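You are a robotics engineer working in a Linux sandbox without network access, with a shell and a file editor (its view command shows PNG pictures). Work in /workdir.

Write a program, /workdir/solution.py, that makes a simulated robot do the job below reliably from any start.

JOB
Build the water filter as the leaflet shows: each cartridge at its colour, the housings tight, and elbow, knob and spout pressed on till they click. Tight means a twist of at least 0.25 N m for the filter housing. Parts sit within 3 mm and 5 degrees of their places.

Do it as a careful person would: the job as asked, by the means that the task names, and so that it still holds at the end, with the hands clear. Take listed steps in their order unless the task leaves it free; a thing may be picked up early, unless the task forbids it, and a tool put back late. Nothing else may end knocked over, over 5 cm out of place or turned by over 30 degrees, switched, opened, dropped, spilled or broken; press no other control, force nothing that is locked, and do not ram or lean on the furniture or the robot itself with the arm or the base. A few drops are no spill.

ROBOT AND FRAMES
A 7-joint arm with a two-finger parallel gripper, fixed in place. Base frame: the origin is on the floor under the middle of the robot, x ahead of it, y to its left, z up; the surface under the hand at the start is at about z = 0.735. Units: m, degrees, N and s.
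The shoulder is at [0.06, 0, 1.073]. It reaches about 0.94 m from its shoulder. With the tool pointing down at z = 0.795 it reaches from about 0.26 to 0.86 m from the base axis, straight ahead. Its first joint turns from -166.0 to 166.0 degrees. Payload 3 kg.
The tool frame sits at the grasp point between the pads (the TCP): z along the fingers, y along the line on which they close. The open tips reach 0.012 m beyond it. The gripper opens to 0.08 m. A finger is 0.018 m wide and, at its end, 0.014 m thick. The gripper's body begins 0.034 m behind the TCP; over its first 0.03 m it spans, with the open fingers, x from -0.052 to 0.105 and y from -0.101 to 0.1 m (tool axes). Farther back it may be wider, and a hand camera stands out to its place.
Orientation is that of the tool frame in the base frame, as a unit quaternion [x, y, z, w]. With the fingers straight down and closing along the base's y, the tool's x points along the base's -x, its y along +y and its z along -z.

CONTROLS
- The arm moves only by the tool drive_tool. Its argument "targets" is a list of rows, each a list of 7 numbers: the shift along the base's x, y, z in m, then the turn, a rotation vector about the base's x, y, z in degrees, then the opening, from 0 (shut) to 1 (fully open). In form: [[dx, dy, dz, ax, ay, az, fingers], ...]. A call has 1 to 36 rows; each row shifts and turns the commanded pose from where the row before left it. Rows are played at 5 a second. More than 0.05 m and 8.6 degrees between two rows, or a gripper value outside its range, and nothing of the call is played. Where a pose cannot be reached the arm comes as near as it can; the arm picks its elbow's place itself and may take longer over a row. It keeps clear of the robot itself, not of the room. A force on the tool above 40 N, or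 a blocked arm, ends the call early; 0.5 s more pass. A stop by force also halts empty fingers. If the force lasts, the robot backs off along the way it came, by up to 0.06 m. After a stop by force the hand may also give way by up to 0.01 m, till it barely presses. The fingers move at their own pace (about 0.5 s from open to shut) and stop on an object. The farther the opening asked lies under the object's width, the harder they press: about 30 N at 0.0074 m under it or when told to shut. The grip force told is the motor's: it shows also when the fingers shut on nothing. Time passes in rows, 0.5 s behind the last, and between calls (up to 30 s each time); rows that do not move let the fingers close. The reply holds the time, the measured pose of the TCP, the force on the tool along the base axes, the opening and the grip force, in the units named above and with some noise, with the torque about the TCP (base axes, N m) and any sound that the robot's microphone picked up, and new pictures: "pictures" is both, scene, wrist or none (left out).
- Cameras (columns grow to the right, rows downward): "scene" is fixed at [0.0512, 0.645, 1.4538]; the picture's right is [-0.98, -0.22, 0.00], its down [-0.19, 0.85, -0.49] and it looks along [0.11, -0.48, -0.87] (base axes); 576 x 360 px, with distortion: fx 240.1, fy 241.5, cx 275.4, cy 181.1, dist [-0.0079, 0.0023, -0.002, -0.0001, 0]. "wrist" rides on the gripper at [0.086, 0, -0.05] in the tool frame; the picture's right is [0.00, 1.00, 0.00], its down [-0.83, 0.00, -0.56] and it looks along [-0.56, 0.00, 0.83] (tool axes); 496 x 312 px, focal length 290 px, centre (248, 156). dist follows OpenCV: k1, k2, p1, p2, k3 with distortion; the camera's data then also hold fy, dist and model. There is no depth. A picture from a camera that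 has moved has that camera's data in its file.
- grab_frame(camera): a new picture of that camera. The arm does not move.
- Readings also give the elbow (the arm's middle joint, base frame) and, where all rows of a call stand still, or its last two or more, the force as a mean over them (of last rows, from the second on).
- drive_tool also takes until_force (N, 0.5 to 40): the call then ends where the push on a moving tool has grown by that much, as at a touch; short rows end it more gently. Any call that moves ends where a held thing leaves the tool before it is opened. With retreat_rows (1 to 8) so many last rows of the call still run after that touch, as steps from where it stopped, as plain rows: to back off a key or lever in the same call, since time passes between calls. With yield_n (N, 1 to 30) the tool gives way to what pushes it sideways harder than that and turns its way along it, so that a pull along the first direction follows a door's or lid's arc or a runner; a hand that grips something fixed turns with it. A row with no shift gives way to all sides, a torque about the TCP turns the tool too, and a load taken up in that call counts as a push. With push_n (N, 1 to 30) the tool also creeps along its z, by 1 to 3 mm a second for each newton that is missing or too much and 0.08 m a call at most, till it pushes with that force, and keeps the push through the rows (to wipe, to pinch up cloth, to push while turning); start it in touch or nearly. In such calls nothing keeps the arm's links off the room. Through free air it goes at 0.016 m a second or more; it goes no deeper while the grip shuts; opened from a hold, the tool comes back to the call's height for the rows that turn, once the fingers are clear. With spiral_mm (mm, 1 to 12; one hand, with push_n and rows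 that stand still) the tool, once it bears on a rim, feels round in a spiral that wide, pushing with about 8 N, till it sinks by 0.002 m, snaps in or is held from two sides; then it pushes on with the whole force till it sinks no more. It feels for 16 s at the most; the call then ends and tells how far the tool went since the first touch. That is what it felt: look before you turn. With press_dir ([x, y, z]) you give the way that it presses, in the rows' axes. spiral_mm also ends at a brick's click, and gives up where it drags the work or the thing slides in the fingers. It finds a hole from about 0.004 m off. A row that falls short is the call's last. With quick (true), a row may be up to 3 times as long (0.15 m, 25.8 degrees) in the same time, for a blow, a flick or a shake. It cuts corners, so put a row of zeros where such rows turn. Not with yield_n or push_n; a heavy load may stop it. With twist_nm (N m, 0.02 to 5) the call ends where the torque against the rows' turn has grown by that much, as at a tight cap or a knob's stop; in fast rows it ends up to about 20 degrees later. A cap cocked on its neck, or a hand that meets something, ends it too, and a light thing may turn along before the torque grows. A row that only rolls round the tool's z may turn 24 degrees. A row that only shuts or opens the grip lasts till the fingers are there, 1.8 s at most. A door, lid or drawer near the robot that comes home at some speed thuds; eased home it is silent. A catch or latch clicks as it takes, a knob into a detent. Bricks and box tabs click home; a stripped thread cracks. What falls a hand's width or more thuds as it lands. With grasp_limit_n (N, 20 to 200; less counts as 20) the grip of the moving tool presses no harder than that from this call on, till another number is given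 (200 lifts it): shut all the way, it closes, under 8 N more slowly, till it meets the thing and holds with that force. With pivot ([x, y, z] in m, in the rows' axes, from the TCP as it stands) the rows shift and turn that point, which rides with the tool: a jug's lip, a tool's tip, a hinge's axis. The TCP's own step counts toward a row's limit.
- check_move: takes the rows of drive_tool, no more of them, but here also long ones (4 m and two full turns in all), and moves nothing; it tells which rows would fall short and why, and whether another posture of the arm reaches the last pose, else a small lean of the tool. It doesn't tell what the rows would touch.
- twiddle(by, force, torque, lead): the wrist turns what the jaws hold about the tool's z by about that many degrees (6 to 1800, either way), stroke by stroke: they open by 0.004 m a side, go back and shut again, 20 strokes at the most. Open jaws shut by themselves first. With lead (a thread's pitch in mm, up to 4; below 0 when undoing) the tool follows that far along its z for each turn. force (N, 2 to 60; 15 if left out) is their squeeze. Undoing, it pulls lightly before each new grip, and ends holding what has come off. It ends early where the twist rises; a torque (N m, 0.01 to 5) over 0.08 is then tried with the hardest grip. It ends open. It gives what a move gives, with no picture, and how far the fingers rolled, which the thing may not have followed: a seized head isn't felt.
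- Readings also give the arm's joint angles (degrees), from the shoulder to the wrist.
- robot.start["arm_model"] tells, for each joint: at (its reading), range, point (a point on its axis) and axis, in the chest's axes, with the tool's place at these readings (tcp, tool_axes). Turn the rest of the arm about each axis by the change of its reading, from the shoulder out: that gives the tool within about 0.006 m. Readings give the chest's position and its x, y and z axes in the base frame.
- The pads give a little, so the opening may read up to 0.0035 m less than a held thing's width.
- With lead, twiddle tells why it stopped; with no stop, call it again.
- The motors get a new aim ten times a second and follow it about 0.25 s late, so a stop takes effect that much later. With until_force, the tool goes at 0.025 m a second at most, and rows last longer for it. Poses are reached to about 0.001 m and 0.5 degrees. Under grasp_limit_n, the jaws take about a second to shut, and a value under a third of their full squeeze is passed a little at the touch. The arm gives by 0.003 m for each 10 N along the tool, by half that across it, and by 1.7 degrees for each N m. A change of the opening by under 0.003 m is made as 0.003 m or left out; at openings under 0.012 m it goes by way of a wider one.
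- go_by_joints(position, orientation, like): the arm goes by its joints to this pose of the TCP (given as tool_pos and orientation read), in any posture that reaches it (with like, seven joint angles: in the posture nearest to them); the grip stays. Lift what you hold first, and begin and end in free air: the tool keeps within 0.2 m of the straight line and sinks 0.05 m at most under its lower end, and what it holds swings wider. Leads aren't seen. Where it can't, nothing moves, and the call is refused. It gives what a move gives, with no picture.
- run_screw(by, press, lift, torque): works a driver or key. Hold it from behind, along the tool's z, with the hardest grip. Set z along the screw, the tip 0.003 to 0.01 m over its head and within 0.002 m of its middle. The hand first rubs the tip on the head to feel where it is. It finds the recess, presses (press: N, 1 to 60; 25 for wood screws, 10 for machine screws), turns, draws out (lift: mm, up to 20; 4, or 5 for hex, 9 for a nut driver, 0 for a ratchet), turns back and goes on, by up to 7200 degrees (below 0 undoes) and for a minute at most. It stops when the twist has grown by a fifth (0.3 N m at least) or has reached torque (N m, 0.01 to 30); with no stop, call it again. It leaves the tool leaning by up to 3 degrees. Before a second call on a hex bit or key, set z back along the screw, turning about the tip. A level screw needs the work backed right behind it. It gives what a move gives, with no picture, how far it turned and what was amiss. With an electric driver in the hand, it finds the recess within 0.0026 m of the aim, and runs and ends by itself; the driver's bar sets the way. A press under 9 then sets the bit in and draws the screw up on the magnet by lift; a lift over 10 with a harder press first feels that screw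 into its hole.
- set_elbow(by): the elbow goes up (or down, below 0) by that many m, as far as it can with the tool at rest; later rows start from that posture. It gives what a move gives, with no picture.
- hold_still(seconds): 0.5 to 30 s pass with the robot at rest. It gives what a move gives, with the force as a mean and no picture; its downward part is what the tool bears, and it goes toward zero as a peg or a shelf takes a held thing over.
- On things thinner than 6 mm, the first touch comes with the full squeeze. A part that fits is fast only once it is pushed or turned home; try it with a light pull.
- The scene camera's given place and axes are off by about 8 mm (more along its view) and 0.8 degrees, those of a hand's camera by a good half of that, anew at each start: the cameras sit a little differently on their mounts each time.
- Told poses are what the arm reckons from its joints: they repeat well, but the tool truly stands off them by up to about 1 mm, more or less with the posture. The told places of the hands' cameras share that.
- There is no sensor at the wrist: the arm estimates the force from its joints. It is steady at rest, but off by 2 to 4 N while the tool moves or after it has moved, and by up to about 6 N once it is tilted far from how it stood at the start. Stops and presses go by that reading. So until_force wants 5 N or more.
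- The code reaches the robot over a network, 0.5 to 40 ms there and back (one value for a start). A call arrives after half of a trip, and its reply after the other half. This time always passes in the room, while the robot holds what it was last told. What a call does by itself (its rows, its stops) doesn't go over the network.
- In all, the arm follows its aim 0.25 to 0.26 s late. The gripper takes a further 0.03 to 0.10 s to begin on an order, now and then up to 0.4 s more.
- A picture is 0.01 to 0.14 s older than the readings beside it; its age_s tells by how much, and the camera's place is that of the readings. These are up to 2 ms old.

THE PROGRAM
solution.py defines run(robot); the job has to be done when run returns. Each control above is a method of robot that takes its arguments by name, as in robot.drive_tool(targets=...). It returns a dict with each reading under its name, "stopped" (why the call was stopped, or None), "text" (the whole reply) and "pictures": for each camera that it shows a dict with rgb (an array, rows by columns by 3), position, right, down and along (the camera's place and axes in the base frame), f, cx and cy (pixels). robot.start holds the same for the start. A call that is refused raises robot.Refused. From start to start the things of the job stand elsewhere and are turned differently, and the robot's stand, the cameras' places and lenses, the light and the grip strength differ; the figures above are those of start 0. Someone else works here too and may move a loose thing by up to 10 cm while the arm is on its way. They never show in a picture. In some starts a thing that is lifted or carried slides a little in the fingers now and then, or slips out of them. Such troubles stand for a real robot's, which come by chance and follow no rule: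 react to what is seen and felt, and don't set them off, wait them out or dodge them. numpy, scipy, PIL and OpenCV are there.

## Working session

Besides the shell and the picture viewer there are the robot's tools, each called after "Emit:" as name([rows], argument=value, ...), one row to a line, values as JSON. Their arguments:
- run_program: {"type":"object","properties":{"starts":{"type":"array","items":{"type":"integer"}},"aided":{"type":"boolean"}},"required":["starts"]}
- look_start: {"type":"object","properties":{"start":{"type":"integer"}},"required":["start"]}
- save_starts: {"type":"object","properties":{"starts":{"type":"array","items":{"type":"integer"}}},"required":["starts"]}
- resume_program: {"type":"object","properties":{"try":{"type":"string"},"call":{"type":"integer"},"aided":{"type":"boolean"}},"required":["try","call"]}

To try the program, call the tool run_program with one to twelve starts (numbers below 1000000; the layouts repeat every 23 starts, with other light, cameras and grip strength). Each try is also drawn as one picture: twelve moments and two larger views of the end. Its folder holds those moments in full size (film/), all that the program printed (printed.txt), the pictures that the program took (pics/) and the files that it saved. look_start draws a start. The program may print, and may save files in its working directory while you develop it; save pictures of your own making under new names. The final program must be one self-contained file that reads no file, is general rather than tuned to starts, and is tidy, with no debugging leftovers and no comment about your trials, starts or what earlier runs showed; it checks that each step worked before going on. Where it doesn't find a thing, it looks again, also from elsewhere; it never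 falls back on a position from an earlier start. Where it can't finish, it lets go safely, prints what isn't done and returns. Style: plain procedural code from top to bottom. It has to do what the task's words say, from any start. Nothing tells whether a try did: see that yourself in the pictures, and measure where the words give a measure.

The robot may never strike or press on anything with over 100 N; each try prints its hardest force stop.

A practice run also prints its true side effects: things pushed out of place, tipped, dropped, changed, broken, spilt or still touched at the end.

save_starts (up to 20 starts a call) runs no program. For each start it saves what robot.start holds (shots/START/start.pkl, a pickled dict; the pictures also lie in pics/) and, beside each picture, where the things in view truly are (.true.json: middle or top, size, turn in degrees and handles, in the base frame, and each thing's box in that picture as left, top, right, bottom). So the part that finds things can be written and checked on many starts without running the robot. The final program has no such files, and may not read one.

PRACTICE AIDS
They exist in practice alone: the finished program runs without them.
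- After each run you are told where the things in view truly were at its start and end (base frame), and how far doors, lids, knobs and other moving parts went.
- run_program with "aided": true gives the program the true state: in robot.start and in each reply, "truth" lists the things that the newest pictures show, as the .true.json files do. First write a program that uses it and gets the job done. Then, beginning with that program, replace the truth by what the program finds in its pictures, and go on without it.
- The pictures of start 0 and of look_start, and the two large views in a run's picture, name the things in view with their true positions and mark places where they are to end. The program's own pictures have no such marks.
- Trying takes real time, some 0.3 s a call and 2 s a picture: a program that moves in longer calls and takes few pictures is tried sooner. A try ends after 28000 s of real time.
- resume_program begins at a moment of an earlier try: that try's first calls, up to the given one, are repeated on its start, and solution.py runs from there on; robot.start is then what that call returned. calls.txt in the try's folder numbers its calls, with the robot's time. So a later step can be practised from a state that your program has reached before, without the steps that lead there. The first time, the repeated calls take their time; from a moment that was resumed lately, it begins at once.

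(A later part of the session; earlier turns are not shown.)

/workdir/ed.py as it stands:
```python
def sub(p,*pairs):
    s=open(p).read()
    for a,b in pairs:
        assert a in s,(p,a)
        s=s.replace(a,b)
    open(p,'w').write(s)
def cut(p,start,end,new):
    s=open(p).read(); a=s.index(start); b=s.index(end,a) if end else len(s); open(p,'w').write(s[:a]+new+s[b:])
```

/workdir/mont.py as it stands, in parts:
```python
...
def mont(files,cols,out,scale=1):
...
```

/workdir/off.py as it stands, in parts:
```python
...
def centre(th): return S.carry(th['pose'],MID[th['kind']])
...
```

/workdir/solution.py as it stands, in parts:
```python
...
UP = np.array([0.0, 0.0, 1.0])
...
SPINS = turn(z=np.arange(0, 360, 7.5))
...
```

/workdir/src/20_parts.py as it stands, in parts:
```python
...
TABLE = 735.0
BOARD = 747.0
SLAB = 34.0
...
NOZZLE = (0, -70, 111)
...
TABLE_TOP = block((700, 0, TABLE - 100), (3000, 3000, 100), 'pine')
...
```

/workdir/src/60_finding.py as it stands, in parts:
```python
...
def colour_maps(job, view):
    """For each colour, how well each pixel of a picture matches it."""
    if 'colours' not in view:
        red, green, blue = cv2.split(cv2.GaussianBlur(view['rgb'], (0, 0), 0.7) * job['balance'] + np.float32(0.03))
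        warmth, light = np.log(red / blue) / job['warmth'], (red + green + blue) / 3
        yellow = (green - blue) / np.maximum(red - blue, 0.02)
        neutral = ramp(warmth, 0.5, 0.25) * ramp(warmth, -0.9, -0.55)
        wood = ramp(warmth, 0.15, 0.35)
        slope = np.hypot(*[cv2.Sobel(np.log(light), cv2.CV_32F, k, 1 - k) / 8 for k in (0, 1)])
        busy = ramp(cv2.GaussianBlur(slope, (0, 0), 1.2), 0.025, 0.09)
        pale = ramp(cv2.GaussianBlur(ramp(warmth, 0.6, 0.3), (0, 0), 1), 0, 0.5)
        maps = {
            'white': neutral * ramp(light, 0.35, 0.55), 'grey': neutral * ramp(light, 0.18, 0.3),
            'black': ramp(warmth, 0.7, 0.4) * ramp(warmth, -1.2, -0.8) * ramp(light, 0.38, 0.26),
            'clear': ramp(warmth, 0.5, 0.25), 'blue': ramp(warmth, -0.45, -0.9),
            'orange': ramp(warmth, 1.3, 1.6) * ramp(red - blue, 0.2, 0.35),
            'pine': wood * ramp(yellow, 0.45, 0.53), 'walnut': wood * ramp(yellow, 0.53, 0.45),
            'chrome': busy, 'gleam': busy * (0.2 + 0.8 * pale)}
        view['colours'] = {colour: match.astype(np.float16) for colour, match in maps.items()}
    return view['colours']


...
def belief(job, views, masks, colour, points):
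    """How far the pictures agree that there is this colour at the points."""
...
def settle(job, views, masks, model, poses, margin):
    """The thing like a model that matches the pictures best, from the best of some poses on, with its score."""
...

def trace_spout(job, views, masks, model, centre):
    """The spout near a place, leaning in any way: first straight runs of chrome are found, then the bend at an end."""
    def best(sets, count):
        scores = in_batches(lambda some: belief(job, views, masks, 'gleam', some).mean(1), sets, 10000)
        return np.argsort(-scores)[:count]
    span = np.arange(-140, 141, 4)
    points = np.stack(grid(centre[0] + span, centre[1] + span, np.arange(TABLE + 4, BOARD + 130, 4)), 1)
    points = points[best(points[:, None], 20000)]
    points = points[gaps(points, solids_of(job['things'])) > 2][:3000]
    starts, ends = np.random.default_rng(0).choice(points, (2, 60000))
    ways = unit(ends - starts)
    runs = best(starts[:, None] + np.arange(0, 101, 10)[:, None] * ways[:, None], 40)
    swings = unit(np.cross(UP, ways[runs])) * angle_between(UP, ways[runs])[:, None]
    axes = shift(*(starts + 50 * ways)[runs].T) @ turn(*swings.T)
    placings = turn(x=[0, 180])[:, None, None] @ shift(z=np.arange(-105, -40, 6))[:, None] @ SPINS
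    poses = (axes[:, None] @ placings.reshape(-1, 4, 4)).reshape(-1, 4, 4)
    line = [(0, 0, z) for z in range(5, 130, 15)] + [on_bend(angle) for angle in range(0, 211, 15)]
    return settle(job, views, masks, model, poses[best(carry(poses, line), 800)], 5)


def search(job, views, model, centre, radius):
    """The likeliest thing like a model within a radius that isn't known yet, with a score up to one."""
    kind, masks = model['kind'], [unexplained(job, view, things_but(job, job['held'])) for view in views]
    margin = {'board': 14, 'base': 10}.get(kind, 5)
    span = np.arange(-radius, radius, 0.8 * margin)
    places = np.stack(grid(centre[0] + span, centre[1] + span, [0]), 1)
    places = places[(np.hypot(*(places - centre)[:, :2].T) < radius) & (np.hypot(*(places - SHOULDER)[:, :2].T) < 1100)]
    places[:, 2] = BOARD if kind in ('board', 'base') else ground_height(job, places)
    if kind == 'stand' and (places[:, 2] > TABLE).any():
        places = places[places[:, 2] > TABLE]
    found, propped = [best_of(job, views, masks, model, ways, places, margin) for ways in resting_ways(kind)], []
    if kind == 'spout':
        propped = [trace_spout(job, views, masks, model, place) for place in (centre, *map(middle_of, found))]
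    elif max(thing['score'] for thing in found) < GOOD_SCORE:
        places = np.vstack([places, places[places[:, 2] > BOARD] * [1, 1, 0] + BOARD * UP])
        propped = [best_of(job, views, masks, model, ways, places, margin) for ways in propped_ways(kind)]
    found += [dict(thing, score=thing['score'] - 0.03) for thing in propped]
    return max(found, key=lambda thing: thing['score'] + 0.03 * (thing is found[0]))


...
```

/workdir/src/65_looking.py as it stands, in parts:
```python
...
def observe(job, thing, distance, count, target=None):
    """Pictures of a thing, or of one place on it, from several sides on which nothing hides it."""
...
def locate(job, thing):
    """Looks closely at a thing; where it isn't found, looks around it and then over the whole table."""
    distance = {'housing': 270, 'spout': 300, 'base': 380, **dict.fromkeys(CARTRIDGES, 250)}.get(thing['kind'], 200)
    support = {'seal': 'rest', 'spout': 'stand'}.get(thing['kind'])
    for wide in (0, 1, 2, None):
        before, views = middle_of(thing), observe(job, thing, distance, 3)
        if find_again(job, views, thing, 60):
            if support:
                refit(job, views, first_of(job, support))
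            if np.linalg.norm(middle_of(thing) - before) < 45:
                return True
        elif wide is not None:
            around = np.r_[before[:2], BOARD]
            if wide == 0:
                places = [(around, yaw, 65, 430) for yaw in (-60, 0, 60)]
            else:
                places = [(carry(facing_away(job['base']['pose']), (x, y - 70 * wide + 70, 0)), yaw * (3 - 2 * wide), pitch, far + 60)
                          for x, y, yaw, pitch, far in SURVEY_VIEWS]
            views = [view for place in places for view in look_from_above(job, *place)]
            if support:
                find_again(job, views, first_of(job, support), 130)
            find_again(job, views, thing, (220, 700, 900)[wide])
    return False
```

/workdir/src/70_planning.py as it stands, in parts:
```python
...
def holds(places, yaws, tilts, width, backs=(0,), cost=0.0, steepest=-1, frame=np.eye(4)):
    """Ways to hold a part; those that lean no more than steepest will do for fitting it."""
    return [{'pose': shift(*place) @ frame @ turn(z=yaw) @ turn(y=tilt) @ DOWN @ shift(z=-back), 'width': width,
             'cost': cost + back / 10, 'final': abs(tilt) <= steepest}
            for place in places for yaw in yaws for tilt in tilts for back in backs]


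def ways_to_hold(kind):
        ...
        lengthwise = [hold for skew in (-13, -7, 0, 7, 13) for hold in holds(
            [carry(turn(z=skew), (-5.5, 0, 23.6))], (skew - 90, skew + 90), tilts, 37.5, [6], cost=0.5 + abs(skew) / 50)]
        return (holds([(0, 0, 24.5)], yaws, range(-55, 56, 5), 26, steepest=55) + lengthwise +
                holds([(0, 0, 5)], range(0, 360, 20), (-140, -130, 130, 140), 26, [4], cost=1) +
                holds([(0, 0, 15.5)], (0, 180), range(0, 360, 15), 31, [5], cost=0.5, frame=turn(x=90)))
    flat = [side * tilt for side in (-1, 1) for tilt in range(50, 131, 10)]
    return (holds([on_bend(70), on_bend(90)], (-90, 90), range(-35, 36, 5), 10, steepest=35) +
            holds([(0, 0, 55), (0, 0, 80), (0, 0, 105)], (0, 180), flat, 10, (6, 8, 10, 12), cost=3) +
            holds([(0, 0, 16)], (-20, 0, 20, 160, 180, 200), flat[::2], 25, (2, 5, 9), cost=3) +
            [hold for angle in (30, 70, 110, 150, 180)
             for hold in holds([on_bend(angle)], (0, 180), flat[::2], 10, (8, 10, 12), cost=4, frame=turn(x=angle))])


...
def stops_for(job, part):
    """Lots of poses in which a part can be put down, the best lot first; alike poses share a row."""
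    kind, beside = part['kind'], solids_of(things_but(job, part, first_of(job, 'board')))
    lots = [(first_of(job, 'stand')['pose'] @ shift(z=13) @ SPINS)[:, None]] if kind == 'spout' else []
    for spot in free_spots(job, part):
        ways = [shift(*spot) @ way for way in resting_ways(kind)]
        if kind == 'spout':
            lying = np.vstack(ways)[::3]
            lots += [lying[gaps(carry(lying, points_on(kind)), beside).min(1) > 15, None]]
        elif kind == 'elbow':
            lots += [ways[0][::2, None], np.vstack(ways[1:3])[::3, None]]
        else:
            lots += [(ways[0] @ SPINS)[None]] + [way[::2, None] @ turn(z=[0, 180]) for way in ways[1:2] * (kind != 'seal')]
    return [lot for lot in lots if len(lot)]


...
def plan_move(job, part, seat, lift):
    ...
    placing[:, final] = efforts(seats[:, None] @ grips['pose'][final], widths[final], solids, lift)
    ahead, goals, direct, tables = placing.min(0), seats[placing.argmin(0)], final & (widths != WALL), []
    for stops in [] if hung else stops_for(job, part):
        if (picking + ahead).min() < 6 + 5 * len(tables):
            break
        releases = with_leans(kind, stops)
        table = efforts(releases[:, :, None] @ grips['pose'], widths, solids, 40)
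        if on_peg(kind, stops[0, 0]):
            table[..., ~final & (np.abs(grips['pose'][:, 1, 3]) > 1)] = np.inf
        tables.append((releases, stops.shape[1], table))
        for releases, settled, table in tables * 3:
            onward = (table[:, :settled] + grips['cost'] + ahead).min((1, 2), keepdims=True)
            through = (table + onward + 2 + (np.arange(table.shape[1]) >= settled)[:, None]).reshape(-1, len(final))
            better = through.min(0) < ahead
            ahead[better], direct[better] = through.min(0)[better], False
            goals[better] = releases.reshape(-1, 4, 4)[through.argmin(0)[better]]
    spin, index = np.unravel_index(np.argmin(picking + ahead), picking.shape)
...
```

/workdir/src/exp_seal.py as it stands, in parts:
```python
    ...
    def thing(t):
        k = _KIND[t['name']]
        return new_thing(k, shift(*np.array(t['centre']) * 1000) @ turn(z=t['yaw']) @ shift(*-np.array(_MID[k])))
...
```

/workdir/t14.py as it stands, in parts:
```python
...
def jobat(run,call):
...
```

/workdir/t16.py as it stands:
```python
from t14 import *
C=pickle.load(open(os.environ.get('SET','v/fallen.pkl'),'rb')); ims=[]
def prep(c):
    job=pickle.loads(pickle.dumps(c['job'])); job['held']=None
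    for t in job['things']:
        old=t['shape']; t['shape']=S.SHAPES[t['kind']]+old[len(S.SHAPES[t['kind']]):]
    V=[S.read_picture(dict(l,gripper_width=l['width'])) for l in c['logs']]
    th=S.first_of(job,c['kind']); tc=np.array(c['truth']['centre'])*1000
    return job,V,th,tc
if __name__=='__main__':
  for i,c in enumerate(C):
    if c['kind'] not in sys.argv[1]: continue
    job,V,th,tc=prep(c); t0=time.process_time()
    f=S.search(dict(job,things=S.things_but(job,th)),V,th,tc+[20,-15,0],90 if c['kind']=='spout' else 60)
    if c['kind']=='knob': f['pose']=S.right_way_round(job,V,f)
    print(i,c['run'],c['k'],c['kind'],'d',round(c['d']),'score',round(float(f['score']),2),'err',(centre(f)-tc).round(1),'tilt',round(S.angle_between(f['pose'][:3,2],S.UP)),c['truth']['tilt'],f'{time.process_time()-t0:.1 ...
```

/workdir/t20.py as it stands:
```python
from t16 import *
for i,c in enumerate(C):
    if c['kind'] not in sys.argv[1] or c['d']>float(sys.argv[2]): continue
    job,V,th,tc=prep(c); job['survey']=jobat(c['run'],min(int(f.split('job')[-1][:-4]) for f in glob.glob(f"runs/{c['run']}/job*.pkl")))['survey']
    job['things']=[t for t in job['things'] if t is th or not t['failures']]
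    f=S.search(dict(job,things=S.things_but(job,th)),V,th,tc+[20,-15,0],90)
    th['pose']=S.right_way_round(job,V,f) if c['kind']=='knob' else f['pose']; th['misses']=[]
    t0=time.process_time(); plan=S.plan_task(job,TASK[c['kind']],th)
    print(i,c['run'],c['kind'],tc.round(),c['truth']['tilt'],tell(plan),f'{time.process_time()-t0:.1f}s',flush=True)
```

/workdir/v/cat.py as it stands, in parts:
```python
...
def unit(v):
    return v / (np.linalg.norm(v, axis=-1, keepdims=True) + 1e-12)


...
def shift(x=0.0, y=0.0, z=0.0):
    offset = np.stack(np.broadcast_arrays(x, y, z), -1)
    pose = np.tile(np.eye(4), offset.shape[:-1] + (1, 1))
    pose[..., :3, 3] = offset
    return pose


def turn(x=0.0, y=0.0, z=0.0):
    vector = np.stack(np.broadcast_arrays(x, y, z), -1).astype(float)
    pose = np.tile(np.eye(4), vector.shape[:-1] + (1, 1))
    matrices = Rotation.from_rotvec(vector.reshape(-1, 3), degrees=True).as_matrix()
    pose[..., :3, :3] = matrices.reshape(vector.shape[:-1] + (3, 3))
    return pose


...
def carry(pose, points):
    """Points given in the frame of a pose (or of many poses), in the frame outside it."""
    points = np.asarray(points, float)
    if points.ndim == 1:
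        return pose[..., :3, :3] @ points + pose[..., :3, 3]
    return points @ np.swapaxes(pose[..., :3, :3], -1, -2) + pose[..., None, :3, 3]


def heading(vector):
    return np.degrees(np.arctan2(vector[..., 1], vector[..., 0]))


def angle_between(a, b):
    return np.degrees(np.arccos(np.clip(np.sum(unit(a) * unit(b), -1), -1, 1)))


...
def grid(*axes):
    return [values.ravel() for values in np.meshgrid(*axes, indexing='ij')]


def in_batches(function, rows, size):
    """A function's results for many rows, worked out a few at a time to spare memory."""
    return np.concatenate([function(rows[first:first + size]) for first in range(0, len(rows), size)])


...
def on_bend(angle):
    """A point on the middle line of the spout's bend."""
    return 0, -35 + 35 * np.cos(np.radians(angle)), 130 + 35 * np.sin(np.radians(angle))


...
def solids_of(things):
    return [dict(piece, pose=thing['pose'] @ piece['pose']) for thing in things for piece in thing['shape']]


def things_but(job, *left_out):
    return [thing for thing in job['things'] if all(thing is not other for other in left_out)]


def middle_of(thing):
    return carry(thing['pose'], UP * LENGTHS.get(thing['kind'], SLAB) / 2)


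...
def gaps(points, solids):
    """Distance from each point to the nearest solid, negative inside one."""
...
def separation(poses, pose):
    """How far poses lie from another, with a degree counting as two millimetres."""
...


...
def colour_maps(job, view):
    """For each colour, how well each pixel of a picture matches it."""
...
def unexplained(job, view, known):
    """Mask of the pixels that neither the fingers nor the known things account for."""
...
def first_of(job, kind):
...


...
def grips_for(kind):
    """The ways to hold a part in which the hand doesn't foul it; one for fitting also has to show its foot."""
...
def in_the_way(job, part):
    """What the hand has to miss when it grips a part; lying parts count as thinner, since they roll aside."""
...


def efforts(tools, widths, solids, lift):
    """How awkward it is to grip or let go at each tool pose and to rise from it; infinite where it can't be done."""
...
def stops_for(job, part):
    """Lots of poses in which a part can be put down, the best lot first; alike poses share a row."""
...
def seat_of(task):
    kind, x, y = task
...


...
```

View /workdir/v/a.png

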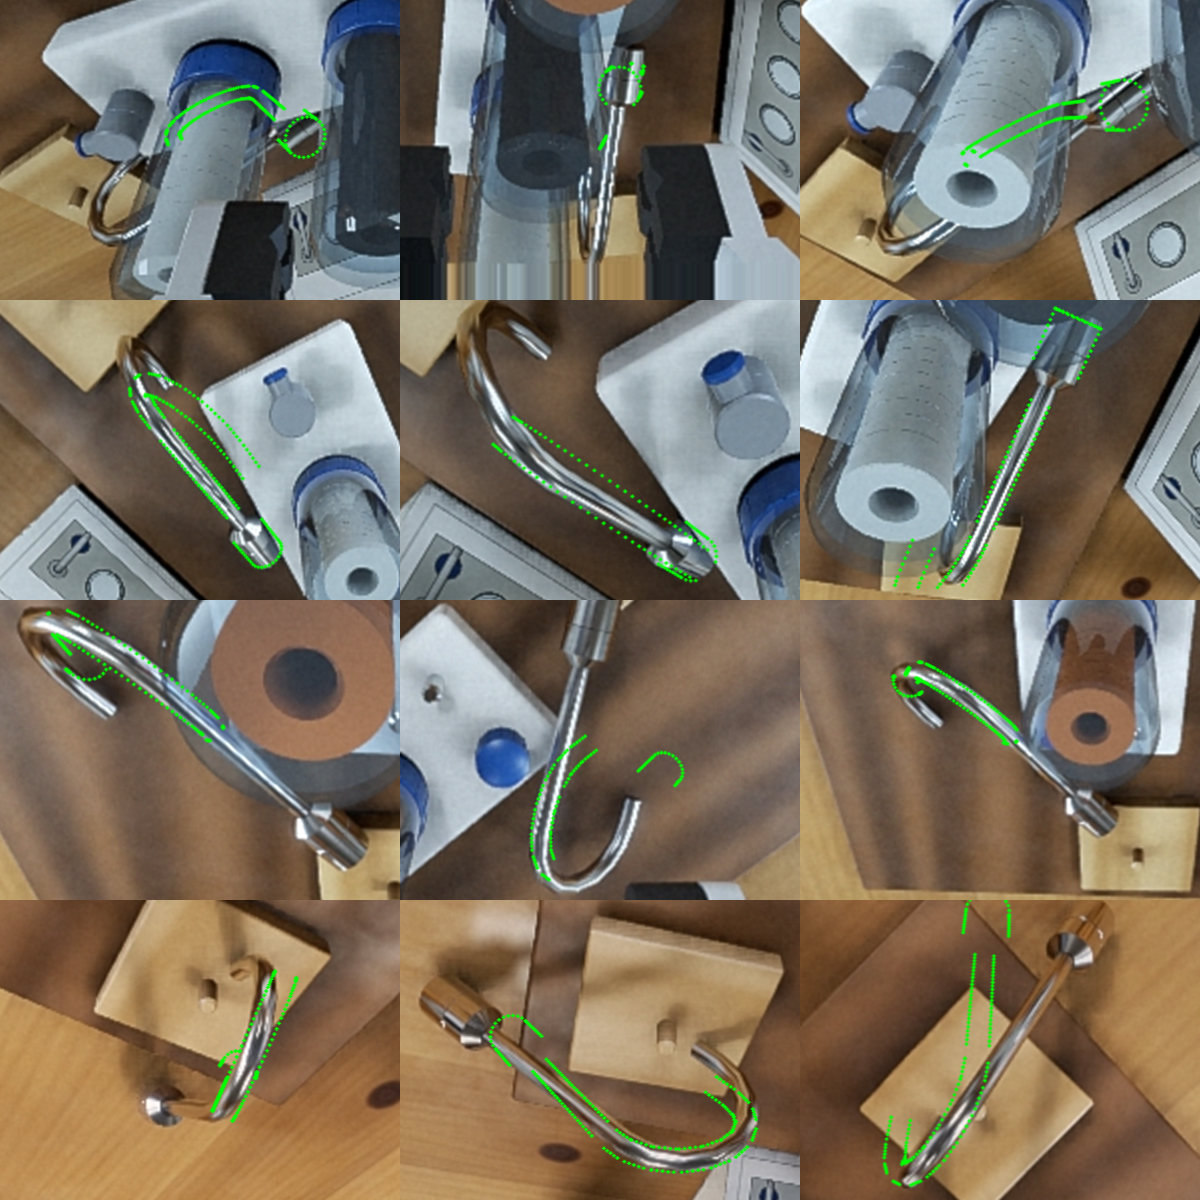

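```bash
cd /workdir && cat > e1.py <<'E'
from ed import *
cut('src/60_finding.py','def trace_spout(','def search(','''def trace_spout(job, views, masks, model, centre):
    """A few guesses at the spout near a place, leaning in any way: straight runs of chrome with the bend at an end."""
    def best(sets, count):
        scores = in_batches(lambda some: belief(job, views, masks, 'gleam', some).mean(1), sets, 10000)
        return np.argsort(-scores)[:count]
    span, solids = np.arange(-140, 141, 4), [TABLE_TOP] + solids_of(job['things'])
    points = np.stack(grid(centre[0] + span, centre[1] + span, np.arange(TABLE + 4, BOARD + 130, 4)), 1)
    points = points[best(points[:, None], 20000)]
    points = points[np.argsort(gaps(points, solids) < 2, kind='stable')[:3000]]
    starts, ends = np.random.default_rng(0).choice(points, (2, 60000))
    ways = unit(ends - starts)
    runs = best(starts[:, None] + np.arange(0, 101, 10)[:, None] * ways[:, None], 60)
    swings = unit(np.cross(UP, ways[runs])) * angle_between(UP, ways[runs])[:, None]
    axes = shift(*(starts + 50 * ways)[runs].T) @ turn(*swings.T)
    placings = turn(x=[0, 180])[:, None, None] @ shift(z=np.arange(-135, -40, 6))[:, None] @ SPINS
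    poses = (axes[:, None] @ placings.reshape(-1, 4, 4)).reshape(-1, 4, 4)
    line = [(0, 0, z) for z in range(5, 130, 15)] + [on_bend(angle) for angle in range(0, 211, 15)]
    poses = poses[best(carry(poses, line), 8000)]
    poses, guesses = poses[gaps(carry(poses, line), solids).min(1) > -2], []
    while len(poses) and len(guesses) < 3:
        alike = separation(poses, poses[0]) < 50
        guesses.append(settle(job, views, masks, model, poses[alike][:400], 5))
        poses = poses[~alike]
    return guesses


''')
sub('src/60_finding.py',("""        propped = [trace_spout(job, views, masks, model, place) for place in (centre, *map(middle_of, found))]
""","""        places = (centre, middle_of(max(found, key=lambda thing: thing['score'])))
        propped = [guess for place in places for guess in trace_spout(job, views, masks, model, place)]
"""))
E
PYTHONPATH=. python3 e1.py; SET=v/spouts.pkl python3 t16.py spout | cut -d' ' -f1,2,6- | awk '$(NF-1)!=93 || $(NF-2)!=93'
```

```text
0 034_start0 399 score 0.3 err [-0.9  0.9  1.9] tilt 101 98 2.6s
3 034_start12 423 score 0.27 err [-1.7 -1.7  4.1] tilt 96 93 2.5s
7 034_start19 387 score 0.28 err [-0.5  2.4  1.2] tilt 68 68 2.3s
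8 034_start19 493 score 0.22 err [ 0.5  3.2 -0.2] tilt 65 68 2.3s
10 034_start20 396 score 0.36 err [2.  1.6 0.9] tilt 92 93 2.3s
23 035_start24 343 score 0.35 err [-0.7  0.2  2.2] tilt 61 61 2.7s
24 035_start24 523 score 0.18 err [-8.9 10.4 69.2] tilt 128 61 2.6s
25 035_start25 352 score 0.29 err [-0.8 -0.2  1. ] tilt 82 82 2.7s
26 035_start25 465 score 0.24 err [-1.9  0.2  1.5] tilt 70 70 2.8s
27 035_start25 315 score 0.29 err [-0.3  0.2  1.3] tilt 70 70 2.8s
28 035_start26 431 score 0.33 err [0.9 0.7 0.7] tilt 98 98 2.7s
29 035_start26 391 score 0.33 err [1.5 0.5 0.3] tilt 98 98 2.8s
30 035_start26 390 score 0.23 err [ 1.6 -1.5  2.7] tilt 103 96 2.7s
33 035_start27 406 score 0.13 err [-6.3 -3.6  4.9] tilt 93 97 2.7s
34 035_start28 396 score 0.28 err [-0.7 -0.   0.5] tilt 88 88 2.8s
38 035_start37 411 score 0.3 err [-0.5 -0.2  0.9] tilt 81 80 2.7s
39 035_start37 373 score 0.37 err [-0.5  0.8  0.9] tilt 81 80 2.8s
41 035_start41 436 score 0.13 err [-58.2  39.8  33.3] tilt 137 61 2.6s
42 035_start41 382 score 0.23 err [-2.   3.2 -1.2] tilt 60 61 2.7s
43 035_start41 356 score 0.25 err [-1.   0.  -0.3] tilt 93 94 2.8s
44 035_start43 398 score 0.12 err [-5.3 56.9 65. ] tilt 140 81 2.8s
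45 035_start43 259 score 0.34 err [-0.  -0.7  1.5] tilt 94 93 2.8s
46 035_start44 373 score 0.32 err [-1.   1.   1.9] tilt 61 61 2.8s
47 035_start44 485 score 0.13 err [ 5.7 31.1 35. ] tilt 42 61 2.8s
48 035_start44 309 score 0.13 err [ 4.  20.8 -5.2] tilt 41 50 2.8s
```

```bash
cd /workdir && cat > t25.py <<'E'
from t16 import *
ims=[]
for i in map(int,sys.argv[1:]):
    job,V,th,tc=prep(C[i]); job['things']=S.things_but(job,th)
    for v in V:
        m=S.unexplained(job,v,job['things']); g=S.colour_maps(job,v)
        im=np.dstack([1-m,g['gleam'].astype('f')*m,g['chrome'].astype('f')*m*.6]); ims.append((im*255).astype(np.uint8))
mont(ims,3,'v/a.png',.8)
E
SET=v/spouts.pkl python3 t25.py 44 48 47
```

```text
(no output)
```

View /workdir/v/a.png

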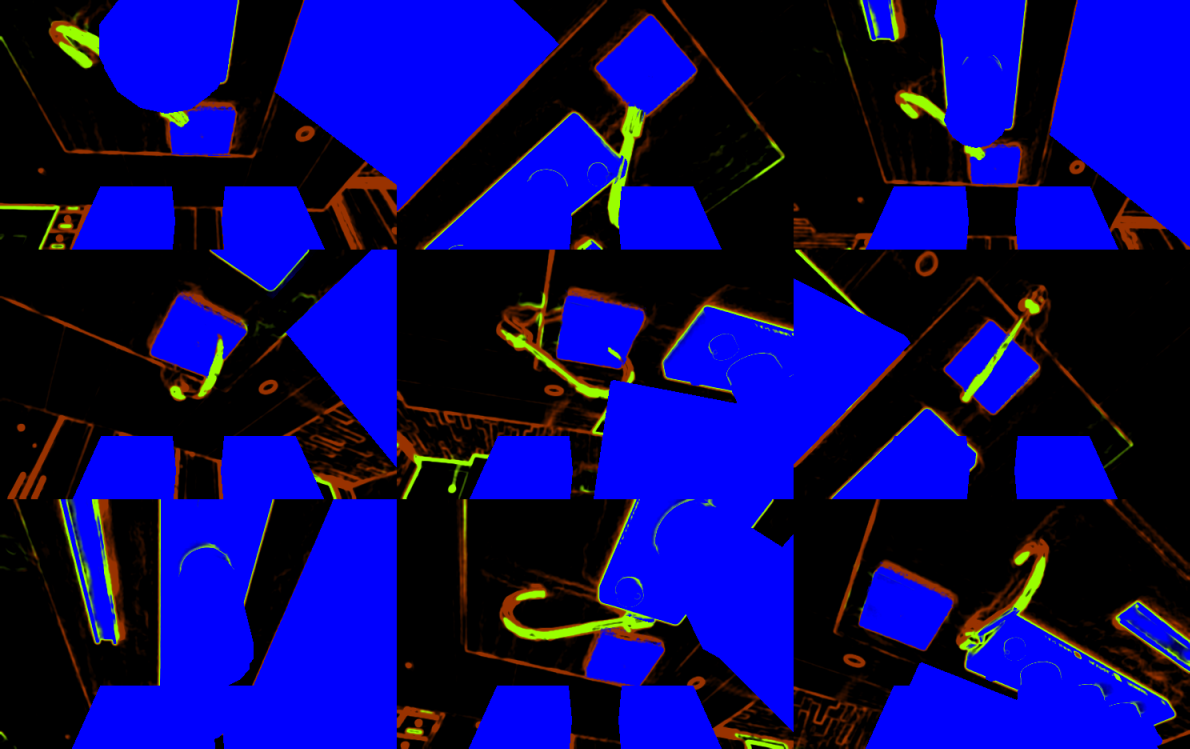

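```bash
cd /workdir && cat > e1.py <<'E'
from ed import *
sub('src/60_finding.py',
("""belief(job, views, masks, 'gleam', some).mean(1), sets, 10000)""","""belief(job, views, masks, 'sheen', some).mean(1), sets, 10000)"""),
("""'gleam': busy * (0.2 + 0.8 * pale)}""","""'sheen': busy * (0.6 + 0.4 * pale), 'gleam': busy * (0.2 + 0.8 * pale)}"""),
("""kind='stable')[:3000]]""","""kind='stable')[:6000]]"""),
("""    starts, ends = np.random.default_rng(0).choice(points, (2, 60000))
""","""    starts, ends = np.random.default_rng(0).choice(points, (2, 200000))
"""),
("""np.arange(0, 101, 10)[:, None] * ways[:, None], 60)""","""np.arange(0, 121, 12)[:, None] * ways[:, None], 100)"""),
("""shift(*(starts + 50 * ways)[runs].T)""","""shift(*(starts + 60 * ways)[runs].T)"""),
("""np.arange(-135, -40, 6))[:, None] @ SPINS""","""np.arange(-110, -40, 6))[:, None] @ SPINS"""))
E
PYTHONPATH=. python3 e1.py; SET=v/spouts.pkl python3 t16.py spout | cut -d' ' -f1,2,6- | awk '$(NF-1)!=93 || $(NF-2)!=93'
```

```text
0 034_start0 399 score 0.31 err [-0.8  0.8  1.7] tilt 101 98 3.3s
3 034_start12 423 score 0.29 err [-1.7 -1.6  3.5] tilt 95 93 3.3s
7 034_start19 387 score 0.28 err [-0.5  2.5  1.2] tilt 68 68 3.4s
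8 034_start19 493 score 0.26 err [-1.2  1.6  1. ] tilt 67 68 3.4s
23 035_start24 343 score 0.35 err [-0.7  0.2  2.2] tilt 61 61 3.4s
24 035_start24 523 score 0.17 err [ 8.6 -5.5 -1. ] tilt 48 61 3.2s
25 035_start25 352 score 0.29 err [-0.8 -0.1  1. ] tilt 82 82 3.3s
26 035_start25 465 score 0.25 err [-1.7  0.2  1.5] tilt 70 70 3.2s
27 035_start25 315 score 0.29 err [-0.2  0.2  1.3] tilt 70 70 3.3s
28 035_start26 431 score 0.35 err [1.  0.5 2.3] tilt 100 98 3.2s
29 035_start26 391 score 0.33 err [1.5 0.6 0.3] tilt 98 98 3.3s
30 035_start26 390 score 0.24 err [ 1.5 -1.1  2.1] tilt 102 96 3.2s
33 035_start27 406 score 0.13 err [-6.3 -3.6  4.9] tilt 93 97 3.1s
34 035_start28 396 score 0.29 err [-0.7 -0.1  0.5] tilt 88 88 3.3s
38 035_start37 411 score 0.29 err [-0.5 -0.   1. ] tilt 81 80 3.2s
39 035_start37 373 score 0.35 err [-0.7  0.9  0.8] tilt 81 80 3.2s
41 035_start41 436 score 0.12 err [-59.3  40.7  33.4] tilt 137 61 3.2s
42 035_start41 382 score 0.28 err [ 0.1  0.9 -0.3] tilt 61 61 3.0s
43 035_start41 356 score 0.24 err [-0.4 -0.1 -0.1] tilt 94 94 3.0s
44 035_start43 398 score 0.14 err [ 0.9 55.8 67.7] tilt 145 81 3.1s
45 035_start43 259 score 0.34 err [-0.  -0.7  1.4] tilt 94 93 3.3s
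46 035_start44 373 score 0.25 err [-3.4  4.1  4.5] tilt 64 61 3.3s
47 035_start44 485 score 0.15 err [ 6.6 49.8 37.3] tilt 55 61 3.1s
48 035_start44 309 score 0.29 err [0.  1.1 1.6] tilt 49 50 3.3s
```

```bash
cd /workdir && cat > e1.py <<'E'
from ed import *
sub('src/65_looking.py',
("""    for wide in (0, 1, 2, None):
        before, views = middle_of(thing), observe(job, thing, distance, 3)
""","""    for wide, count in ((0, 3), (1, 3), (2, 4), (None, 5)):
        before, views = middle_of(thing), observe(job, thing, distance, count)
"""))
E
PYTHONPATH=. python3 e1.py; SET=v/spouts.pkl timeout 560 python3 t20.py spout 415 | cut -c1-150
```

```text
0 034_start0 spout [758. 291. 763.] 98 w25 cost 21.6 rel 90 at [ 8. -3. 16.] pick tilt 13 stop [168. 439. 751.] lean 93 7.7s
1 034_start0 spout [692. 272. 756.] 93 w10 cost 16.0 rel 60 at [ 10.  -0. 111.] pick tilt 33 stop [876. 311. 760.] lean 0 3.8s
2 034_start0 spout [679. 249. 756.] 93 w10 cost 15.3 rel 70 at [ 11.  -0. 109.] pick tilt 23 stop [876. 311. 760.] lean 0 3.8s
4 034_start12 spout [729. 244. 756.] 93 w10 cost 13.7 rel 80 at [ 10.   0. 107.] pick tilt 13 stop [840. 274. 760.] lean 0 4.1s
6 034_start14 spout [854. 122. 756.] 93 NONE 6.3s
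7 034_start19 spout [803. 257. 769.] 68 NONE 7.2s
10 034_start20 spout [776. 164. 756.] 93 w10 cost 15.8 rel 60 at [ 10.  -0. 111.] pick tilt 33 stop [909. 189. 760.] lean 0 4.1s
11 034_start20 spout [751. 153. 756.] 93 w10 cost 19.4 rel 90 at [12.  0. 55.] pick tilt 4 stop [511.  93. 751.] lean 93 6.5s
13 034_start22 spout [714. 238. 756.] 93 w10 cost 19.6 rel 90 at [ 12. -70. 130.] pick tilt 4 stop [597.  47. 751.] lean 93 6.3s
14 034_start22 spout [668. 188. 755.] 93 w10 cost 13.1 rel 70 at [ 11.   0. 109.] pick tilt 23 stop [839. 276. 760.] lean 0 4.9s
16 034_start5 spout [771. 215. 756.] 93 w10 cost 13.7 rel 60 at [ 10.  -0. 111.] pick tilt 33 stop [875. 240. 760.] lean 0 4.4s
17 034_start5 spout [796. 243. 756.] 93 w10 cost 20.1 rel 90 at [ 12. -70. 130.] pick tilt 4 stop [539. 145. 751.] lean 93 6.3s
19 034_start7 spout [756. 232. 756.] 93 w25 cost 16.7 rel 70 at [-8. -0. 19.] pick tilt 23 stop [490.  80. 751.] lean 93 5.7s
20 034_start7 spout [731. 207. 756.] 93 w10 cost 14.7 rel 70 at [-11.   0.  84.] pick tilt 23 stop [841. 274. 760.] lean 0 4.3s
22 035_start23 spout [773. 280. 756.] 93 w10 cost 12.3 rel 50 at [-9. -0. 88.] pick tilt 43 stop [873. 311. 760.] lean 0 4.2s
23 035_start24 spout [754. 286. 771.] 61 w10 cost 19.1 rel 35 at [  0. -23. 163.] pick tilt 26 stop [869. 303. 760.] lean 0 5.6s
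25 035_start25 spout [755. 300. 768.] 82 w10 cost 22.7 rel 87 at [ 12. -45. 164.] pick tilt 23 stop [242. 397. 751.] lean 93 8.0s
27 035_start25 spout [748. 312. 767.] 70 w10 cost 23.0 rel 87 at [ 12. -45. 164.] pick tilt 37 stop [242. 397. 751.] lean 93 8.4s
29 035_start26 spout [ 619. -328.  763.] 98 w10 cost 15.3 rel 90 at [ 6. -0. 55.] pick tilt 8 stop [ 723. -407.  760.] lean 0 5.1s
30 035_start26 spout [ 816. -327.  777.] 96 NONE 0.6s
32 035_start27 spout [772. 178. 756.] 93 w10 cost 16.3 rel 60 at [ 10.  -0. 111.] pick tilt 33 stop [911. 204. 760.] lean 0 6.4s
33 035_start27 spout [922. 330. 752.] 97 NONE 0.6s
34 035_start28 spout [716. 253. 771.] 88 w25 cost 18.4 rel 90 at [ 8.  3. 16.] pick tilt 11 stop [539.  -1. 751.] lean 93 6.7s
35 035_start28 spout [555.  88. 744.] 93 w10 cost 9.4 rel 50 at [ 9.  0. 63.] pick tilt 43 stop [877. 239. 760.] lean 0 2.0s
37 035_start34 spout [797. 270. 756.] 93 w10 cost 19.7 rel 60 at [-10.   0. 111.] pick tilt 33 stop [911. 276. 760.] lean 0 5.7s
38 035_start37 spout [816. 159. 769.] 80 NONE 8.2s
39 035_start37 spout [816. 159. 769.] 80 NONE 8.2s
42 035_start41 spout [765. 366. 771.] 61 NONE 0.6s
43 035_start41 spout [746. 323. 774.] 94 NONE 0.7s
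44 035_start43 spout [771. 189. 769.] 81 w10 cost 17.8 rel 60 at [ -5.   0. 108.] pick tilt 88 stop [909. 187. 760.] lean 0 5.4s
45 035_start43 spout [707. -87. 744.] 93 w10 cost 10.8 rel 50 at [ 9.  0. 88.] pick tilt 44 stop [909. 187. 760.] lean 0 1.8s
46 035_start44 spout [751. 228. 771.] 61 w10 cost 16.4 rel 35 at [  0. -23. 163.] pick tilt 29 stop [874. 241. 760.] lean 0 6.7s
48 035_start44 spout [904. 228. 775.] 50 w10 cost 6.9 rel 10 at [  0. -35. 165.] pick tilt 39 direct 2.0s
```

```bash
cd /workdir && grep -h -A12 "('spout'" runs/033_start{1,4,5}/out.txt | grep lower | cut -c1-60 | head -12; cat > e1.py <<'E'
from ed import *
sub('src/70_planning.py',
("""    lots = [(first_of(job, 'stand')['pose'] @ shift(z=13) @ SPINS)[:, None]] if kind == 'spout' else []
""","""    pegs = [first_of(job, 'stand')['pose'] @ shift(z=13), job['base']['pose'] @ shift(157, 24, SLAB + 3)] * (kind == 'spout')
    lots = [(peg @ SPINS)[gaps(carry(peg @ SPINS, NOZZLE), beside) > 35, None] for peg in pegs]
"""))
E
PYTHONPATH=. python3 e1.py; sed -i 's/if c\[.kind.\] not in sys.argv\[1\] or c\[.d.\]>float(sys.argv\[2\]): continue/if c["kind"] not in sys.argv[1] or c["d"]>float(sys.argv[2]) or (sys.argv[3:] and str(i) not in sys.argv[3:]): continue/' t20.py; SET=v/spouts.pkl timeout 560 python3 t20.py spout 515 6 7 38 39 40 42 43 0 11 25 | cut -c1-150
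```

```text
   lower 27.5 [-0.22 -0.03] [-0.8, 3.9, 0.0] 
   lower 1.0 [0.63 0.48] [-0.4, 2.2, 2.5] stopped in row 17:
   lower -0.4 [2.02 1.82] [0.5, 2.6, 2.4] stopped in row 17:
   lower 28.2 [ 1.19 -0.12] [-0.6, -0.5, 0.4] 
   lower 1.1 [ 0.55 -0.55] [-0.6, -0.6, 1.9] stopped in row 
   lower -0.5 [2.4  0.61] [-0.8, 0.0, 0.0] stopped in row 18
0 034_start0 spout [758. 291. 763.] 98 w25 cost 21.6 rel 90 at [ 8. -3. 16.] pick tilt 13 stop [354. 284. 751.] lean 93 6.9s
6 034_start14 spout [854. 122. 756.] 93 w10 cost 25.4 rel 87 at [-12. -25. 164.] pick tilt 13 stop [498.  26. 751.] lean 93 5.2s
7 034_start19 spout [803. 257. 769.] 68 NONE 7.8s
11 034_start20 spout [751. 153. 756.] 93 w10 cost 19.4 rel 90 at [12.  0. 55.] pick tilt 4 stop [511.  93. 751.] lean 93 4.7s
25 035_start25 spout [755. 300. 768.] 82 w10 cost 22.7 rel 87 at [ 12. -45. 164.] pick tilt 23 stop [242. 397. 751.] lean 93 6.6s
38 035_start37 spout [816. 159. 769.] 80 NONE 9.0s
39 035_start37 spout [816. 159. 769.] 80 NONE 9.1s
40 035_start37 spout [830. 138. 756.] 93 NONE 9.6s
42 035_start41 spout [765. 366. 771.] 61 NONE 0.7s
43 035_start41 spout [746. 323. 774.] 94 NONE 0.6s
```

```bash
cd /workdir && cat > t26.py <<'E'
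from t16 import *
for i in map(int,sys.argv[1:]):
    c=C[i]; job,V,th,tc=prep(c); job['survey']=jobat(c['run'],min(int(f.split('job')[-1][:-4]) for f in glob.glob(f"runs/{c['run']}/job*.pkl")))['survey']
    job['things']=[t for t in job['things'] if t is th or not t['failures']]
    th['pose']=S.search(dict(job,things=S.things_but(job,th)),V,th,tc+[20,-15,0],90)['pose']; th['misses']=[]
    g=S.grips_for('spout'); solids=S.in_the_way(job,th); rel=S.angle_between(g['pose'][:,:3,2],-S.UP)
    def names(ok): return sorted({(int(g['pose'][k,2,3].round(-1)),int(g['pose'][k,1,3].round(-1)),int(round(rel[k]*np.sign(g['pose'][k,0,2]+1e-9))),int(np.sign(g['pose'][k,2,0]))) for k in np.flatnonzero(ok)})
    pick=S.efforts(th['pose']@g['pose'],g['width'],solids,40); print(i,c['run'],'pick',names(np.isfinite(pick))[:40])
    for lot in S.stops_for(job,th)[:3]:
        t=S.efforts(lot[:,:,None]@g['pose'],g['width'],solids,40); ok=np.isfinite(t).any((0,1))
        print('  lot',lot[0,0,:3,3].round(),len(lot),'final',(ok&g['final']).sum(),'side',len(names(ok&~g['final'])),names(ok&~g['final']&(abs(g['pose'][:,1,3])<1))[:30])
E
SET=v/spouts.pkl python3 t26.py 40 7
```

```text
40 035_start37 pick [(110, 0, -60, -1), (110, 0, -60, 1), (130, -70, -100, -1), (130, -70, -90, 1), (130, -70, -80, -1), (130, -70, -70, 1), (150, -70, -99, -1), (150, -70, -90, 1), (150, -60, -81, -1), (150, -10, -81, 1), (150, 0, -99, 1), (160, -50, -93, -1), (160, -50, -90, 1), (160, -50, -87, -1), (160, -20, -93, 1), (160, -20, -90, -1), (160, -20, -87, 1)]
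  lot [954. 159. 760.] 48 final 10 side 40 [(60, 0, -50, -1), (60, 0, 50, -1), (80, 0, -70, -1), (80, 0, -70, 1), (80, 0, -60, -1), (80, 0, -60, 1), (80, 0, -50, 1), (80, 0, 50, 1), (80, 0, 60, -1), (80, 0, 60, 1), (80, 0, 70, -1), (80, 0, 70, 1), (90, 0, -60, -1), (90, 0, -60, 1), (90, 0, -50, -1), (90, 0, -50, 1), (90, 0, 50, -1), (90, 0, 50, 1), (90, 0, 60, -1), (90, 0, 60, 1), (110, 0, -70, -1), (110, 0, -70, 1), (110, 0, -60, -1), (110, 0, -60, 1), (110, 0, -50, -1), (110, 0, -50, 1), (110, 0, 50, -1), (110, 0, 50, 1), (110, 0, 60, -1), (110, 0, 60, 1)]
  lot [856. 248. 785.] 34 final 42 side 34 [(20, 0, 50, -1), (60, 0, 50, -1), (60, 0, 60, -1), (60, 0, 60, 1), (60, 0, 70, -1), (60, 0, 70, 1), (60, 0, 80, 1), (80, 0, 50, 1), (80, 0, 60, -1), (80, 0, 60, 1), (80, 0, 70, -1), (80, 0, 70, 1), (80, 0, 80, -1), (80, 0, 80, 1), (80, 0, 90, 1), (90, 0, 50, -1), (90, 0, 50, 1), (90, 0, 60, -1), (90, 0, 60, 1), (100, 0, 90, -1), (100, 0, 90, 1), (110, 0, 50, -1), (110, 0, 50, 1), (110, 0, 60, -1), (110, 0, 60, 1), (110, 0, 70, -1), (110, 0, 70, 1), (110, 0, 80, -1), (110, 0, 80, 1)]
  lot [496.  24. 751.] 24 final 0 side 160 [(10, 0, -120, 1), (10, 0, -110, -1), (10, 0, -100, 1), (10, 0, 100, 1), (10, 0, 110, -1), (10, 0, 120, 1), (20, 0, -120, 1), (20, 0, -110, -1), (20, 0, -100, 1), (20, 0, -90, -1), (20, 0, -80, 1), (20, 0, -70, -1), (20, 0, -50, -1), (20, 0, 50, -1), (20, 0, 70, -1), (20, 0, 80, 1), (20, 0, 90, -1), (20, 0, 100, 1), (20, 0, 110, -1), (20, 0, 120, 1), (50, 0, -130, 1), (50, 0, -120, -1), (50, 0, -120, 1), (50, 0, -110, -1), (50, 0, -110, 1), (50, 0, -100, -1), (50, 0, -100, 1), (50, 0, 100, -1), (50, 0, 100, 1), (50, 0, 110, -1)]
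7 034_start19 pick [(150, -60, -73, 1), (160, -50, -90, 1), (160, -50, -87, -1), (160, -40, -83, 1)]
  lot [945. 242. 760.] 48 final 8 side 25 [(90, 0, -60, -1), (90, 0, -60, 1), (90, 0, -50, -1), (90, 0, -50, 1), (90, 0, 50, -1), (90, 0, 50, 1), (90, 0, 60, -1), (90, 0, 60, 1), (110, 0, -70, -1), (110, 0, -70, 1), (110, 0, -60, -1), (110, 0, -60, 1), (110, 0, -50, -1), (110, 0, -50, 1), (110, 0, 50, -1), (110, 0, 50, 1), (110, 0, 60, -1), (110, 0, 60, 1), (110, 0, 70, -1), (110, 0, 70, 1)]
  lot [849. 330. 784.] 34 final 32 side 31 [(20, 0, 50, -1), (60, 0, 50, -1), (60, 0, 60, -1), (60, 0, 60, 1), (60, 0, 70, -1), (60, 0, 70, 1), (60, 0, 80, 1), (80, 0, 50, 1), (80, 0, 60, -1), (80, 0, 60, 1), (80, 0, 70, -1), (80, 0, 70, 1), (80, 0, 80, -1), (80, 0, 80, 1), (90, 0, 50, -1), (90, 0, 50, 1), (90, 0, 60, -1), (90, 0, 60, 1), (100, 0, 90, -1), (100, 0, 90, 1), (110, 0, 50, -1), (110, 0, 50, 1), (110, 0, 60, -1), (110, 0, 60, 1), (110, 0, 70, -1), (110, 0, 70, 1), (110, 0, 80, -1), (110, 0, 80, 1)]
  lot [490. 108. 751.] 24 final 0 side 160 [(10, 0, -120, 1), (10, 0, -110, -1), (10, 0, -100, 1), (10, 0, 100, 1), (10, 0, 110, -1), (10, 0, 120, 1), (20, 0, -120, 1), (20, 0, -110, -1), (20, 0, -100, 1), (20, 0, -90, -1), (20, 0, -80, 1), (20, 0, -70, -1), (20, 0, -50, -1), (20, 0, 50, -1), (20, 0, 70, -1), (20, 0, 80, 1), (20, 0, 90, -1), (20, 0, 100, 1), (20, 0, 110, -1), (20, 0, 120, 1), (50, 0, -130, 1), (50, 0, -120, -1), (50, 0, -120, 1), (50, 0, -110, -1), (50, 0, -110, 1), (50, 0, -100, -1), (50, 0, -100, 1), (50, 0, 100, -1), (50, 0, 100, 1), (50, 0, 110, -1)]
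```

```bash
cd /workdir && cat > e1.py <<'E'
from ed import *
sub('src/70_planning.py',
("""            holds([(0, 0, 16)], (-20, 0, 20, 160, 180, 200), flat[::2]""","""            holds([(0, 0, 80)], (-50, -22, 22, 50, 130, 158, 202, 230), (-70, -55, 55, 70), 10, (8, 12), cost=4) +
            holds([(0, 0, 16)], (-20, 0, 20, 160, 180, 200), flat[::2]"""))
E
PYTHONPATH=. python3 e1.py; SET=v/spouts.pkl timeout 560 python3 t20.py spout 515 6 7 38 39 40 42 43 | cut -c1-150
```

```text
6 034_start14 spout [854. 122. 756.] 93 w10 cost 25.4 rel 87 at [-12. -25. 164.] pick tilt 13 stop [498.  26. 751.] lean 93 6.2s
7 034_start19 spout [803. 257. 769.] 68 NONE 9.6s
38 035_start37 spout [816. 159. 769.] 80 NONE 10.5s
39 035_start37 spout [816. 159. 769.] 80 NONE 10.5s
40 035_start37 spout [830. 138. 756.] 93 NONE 10.5s
42 035_start41 spout [765. 366. 771.] 61 NONE 0.7s
43 035_start41 spout [746. 323. 774.] 94 NONE 0.8s
```

```bash
cd /workdir && cat >> t26.py <<'E'
    seat=job['base']['pose']@S.seat_of(TASK['spout']); f=g['final']
    pl=S.efforts(seat@g['pose'],g['width'],solids,28); print('seat',names(np.isfinite(pl)&f), 'side',names(np.isfinite(pl)&~f))
    for lot in S.stops_for(job,th)[:2]:
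        t=S.efforts(lot[:,:,None]@g['pose'],g['width'],solids,40)[:,0]; ok=np.isfinite(t)
        print([(int(S.heading(lot[r,0,:3,0])),int((ok[r]&f&np.isfinite(pl)).sum()),int((ok[r]&~f&(abs(g['pose'][:,1,3])<1)).sum())) for r in range(len(lot))])
E
SET=v/spouts.pkl python3 t26.py 40 7 | grep -v '  lot\|pick'
```

```text
seat [(160, -40, 5, -1), (160, -40, 10, -1), (160, -40, 15, -1), (160, -40, 20, -1), (160, -40, 25, -1), (160, -40, 30, -1), (160, -40, 35, -1), (160, -20, 10, -1), (160, -20, 15, -1), (160, -20, 20, -1), (160, -20, 25, -1), (160, -20, 30, -1), (160, -20, 35, -1)] side [(80, -10, -70, -1), (80, -10, -70, 1)]
[(47, 0, 12), (54, 0, 0), (62, 0, 0), (69, 0, 0), (77, 0, 0), (84, 0, 0), (92, 0, 0), (99, 0, 0), (107, 0, 0), (114, 0, 0), (122, 0, 0), (129, 0, 0), (137, 0, 0), (144, 0, 0), (152, 0, 4), (159, 0, 18), (167, 0, 24), (174, 0, 22), (-177, 0, 25), (-170, 0, 16), (-162, 0, 13), (-155, 0, 12), (-147, 0, 19), (-140, 0, 35), (-132, 0, 12), (-125, 0, 0), (-117, 1, 0), (-110, 3, 0), (-102, 4, 0), (-95, 5, 0), (-87, 5, 0), (-80, 5, 0), (-72, 5, 0), (-65, 5, 0), (-57, 4, 0), (-50, 3, 0), (-42, 1, 0), (-35, 0, 0), (-27, 0, 4), (-20, 0, 18), (-12, 0, 24), (-5, 0, 22), (2, 0, 25), (9, 0, 16), (17, 0, 13), (24, 0, 12), (32, 0, 19), (39, 0, 35)]
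[(-44, 13, 0), (-37, 13, 0), (-29, 12, 0), (-22, 11, 0), (-14, 9, 0), (-7, 6, 0), (0, 0, 0), (7, 0, 0), (15, 0, 0), (22, 0, 0), (30, 0, 0), (37, 0, 0), (45, 0, 0), (52, 0, 6), (60, 0, 28), (67, 0, 67), (75, 0, 85), (82, 0, 92), (90, 0, 0), (97, 0, 0), (105, 0, 0), (112, 0, 0), (120, 0, 0), (127, 0, 0), (135, 0, 0), (142, 0, 0), (150, 0, 0), (157, 0, 0), (165, 0, 0), (172, 0, 0), (-179, 0, 0), (-172, 0, 0), (-59, 13, 0), (-52, 13, 0)]
seat [(160, -40, 10, -1), (160, -40, 15, -1), (160, -40, 20, -1), (160, -40, 25, -1), (160, -40, 30, -1), (160, -40, 35, -1), (160, -20, 15, -1), (160, -20, 20, -1), (160, -20, 25, -1), (160, -20, 30, -1), (160, -20, 35, -1)] side [(80, -10, -70, -1), (80, -10, -70, 1)]
[(48, 0, 0), (55, 0, 0), (63, 0, 0), (70, 0, 0), (78, 0, 0), (85, 0, 0), (93, 0, 0), (100, 0, 0), (108, 0, 0), (115, 0, 0), (123, 0, 0), (130, 0, 0), (138, 0, 0), (145, 0, 0), (153, 0, 0), (160, 0, 0), (168, 0, 4), (175, 0, 6), (-176, 0, 10), (-169, 0, 19), (-161, 0, 19), (-154, 0, 5), (-146, 0, 4), (-139, 0, 8), (-131, 0, 0), (-124, 0, 0), (-116, 0, 0), (-109, 0, 0), (-101, 1, 0), (-94, 3, 0), (-86, 3, 0), (-79, 3, 0), (-71, 4, 0), (-64, 3, 0), (-56, 3, 0), (-49, 1, 0), (-41, 0, 0), (-34, 0, 0), (-26, 0, 0), (-19, 0, 0), (-11, 0, 4), (-4, 0, 6), (3, 0, 10), (10, 0, 19), (18, 0, 19), (25, 0, 5), (33, 0, 4), (40, 0, 8)]
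[(-45, 11, 0), (-37, 11, 0), (-30, 9, 0), (-22, 9, 0), (-15, 7, 0), (-7, 3, 0), (0, 0, 0), (7, 0, 0), (14, 0, 0), (22, 0, 0), (29, 0, 0), (37, 0, 0), (44, 0, 0), (52, 0, 6), (59, 0, 16), (67, 0, 55), (74, 0, 77), (82, 0, 84), (89, 0, 0), (97, 0, 0), (104, 0, 0), (112, 0, 0), (119, 0, 0), (127, 0, 0), (134, 0, 0), (142, 0, 0), (149, 0, 0), (157, 0, 0), (164, 0, 0), (172, 0, 0), (179, 0, 0), (-172, 0, 0), (-60, 11, 0), (-52, 11, 0)]
```

```bash
cd /workdir && cat > e1.py <<'E'
from ed import *
sub('src/70_planning.py',("(np.abs(grips['pose'][:, 1, 3]) > 1)]","(grips['pose'][:, 2, 3] > 120)]"))
E
PYTHONPATH=. python3 e1.py; SET=v/spouts.pkl timeout 560 python3 t20.py spout 515 6 7 38 39 40 | cut -c1-150
```

```text
6 034_start14 spout [854. 122. 756.] 93 w10 cost 25.4 rel 87 at [-12. -25. 164.] pick tilt 13 stop [498.  26. 751.] lean 93 6.2s
7 034_start19 spout [803. 257. 769.] 68 NONE 9.6s
38 035_start37 spout [816. 159. 769.] 80 NONE 10.3s
39 035_start37 spout [816. 159. 769.] 80 NONE 10.6s
40 035_start37 spout [830. 138. 756.] 93 NONE 10.4s
```

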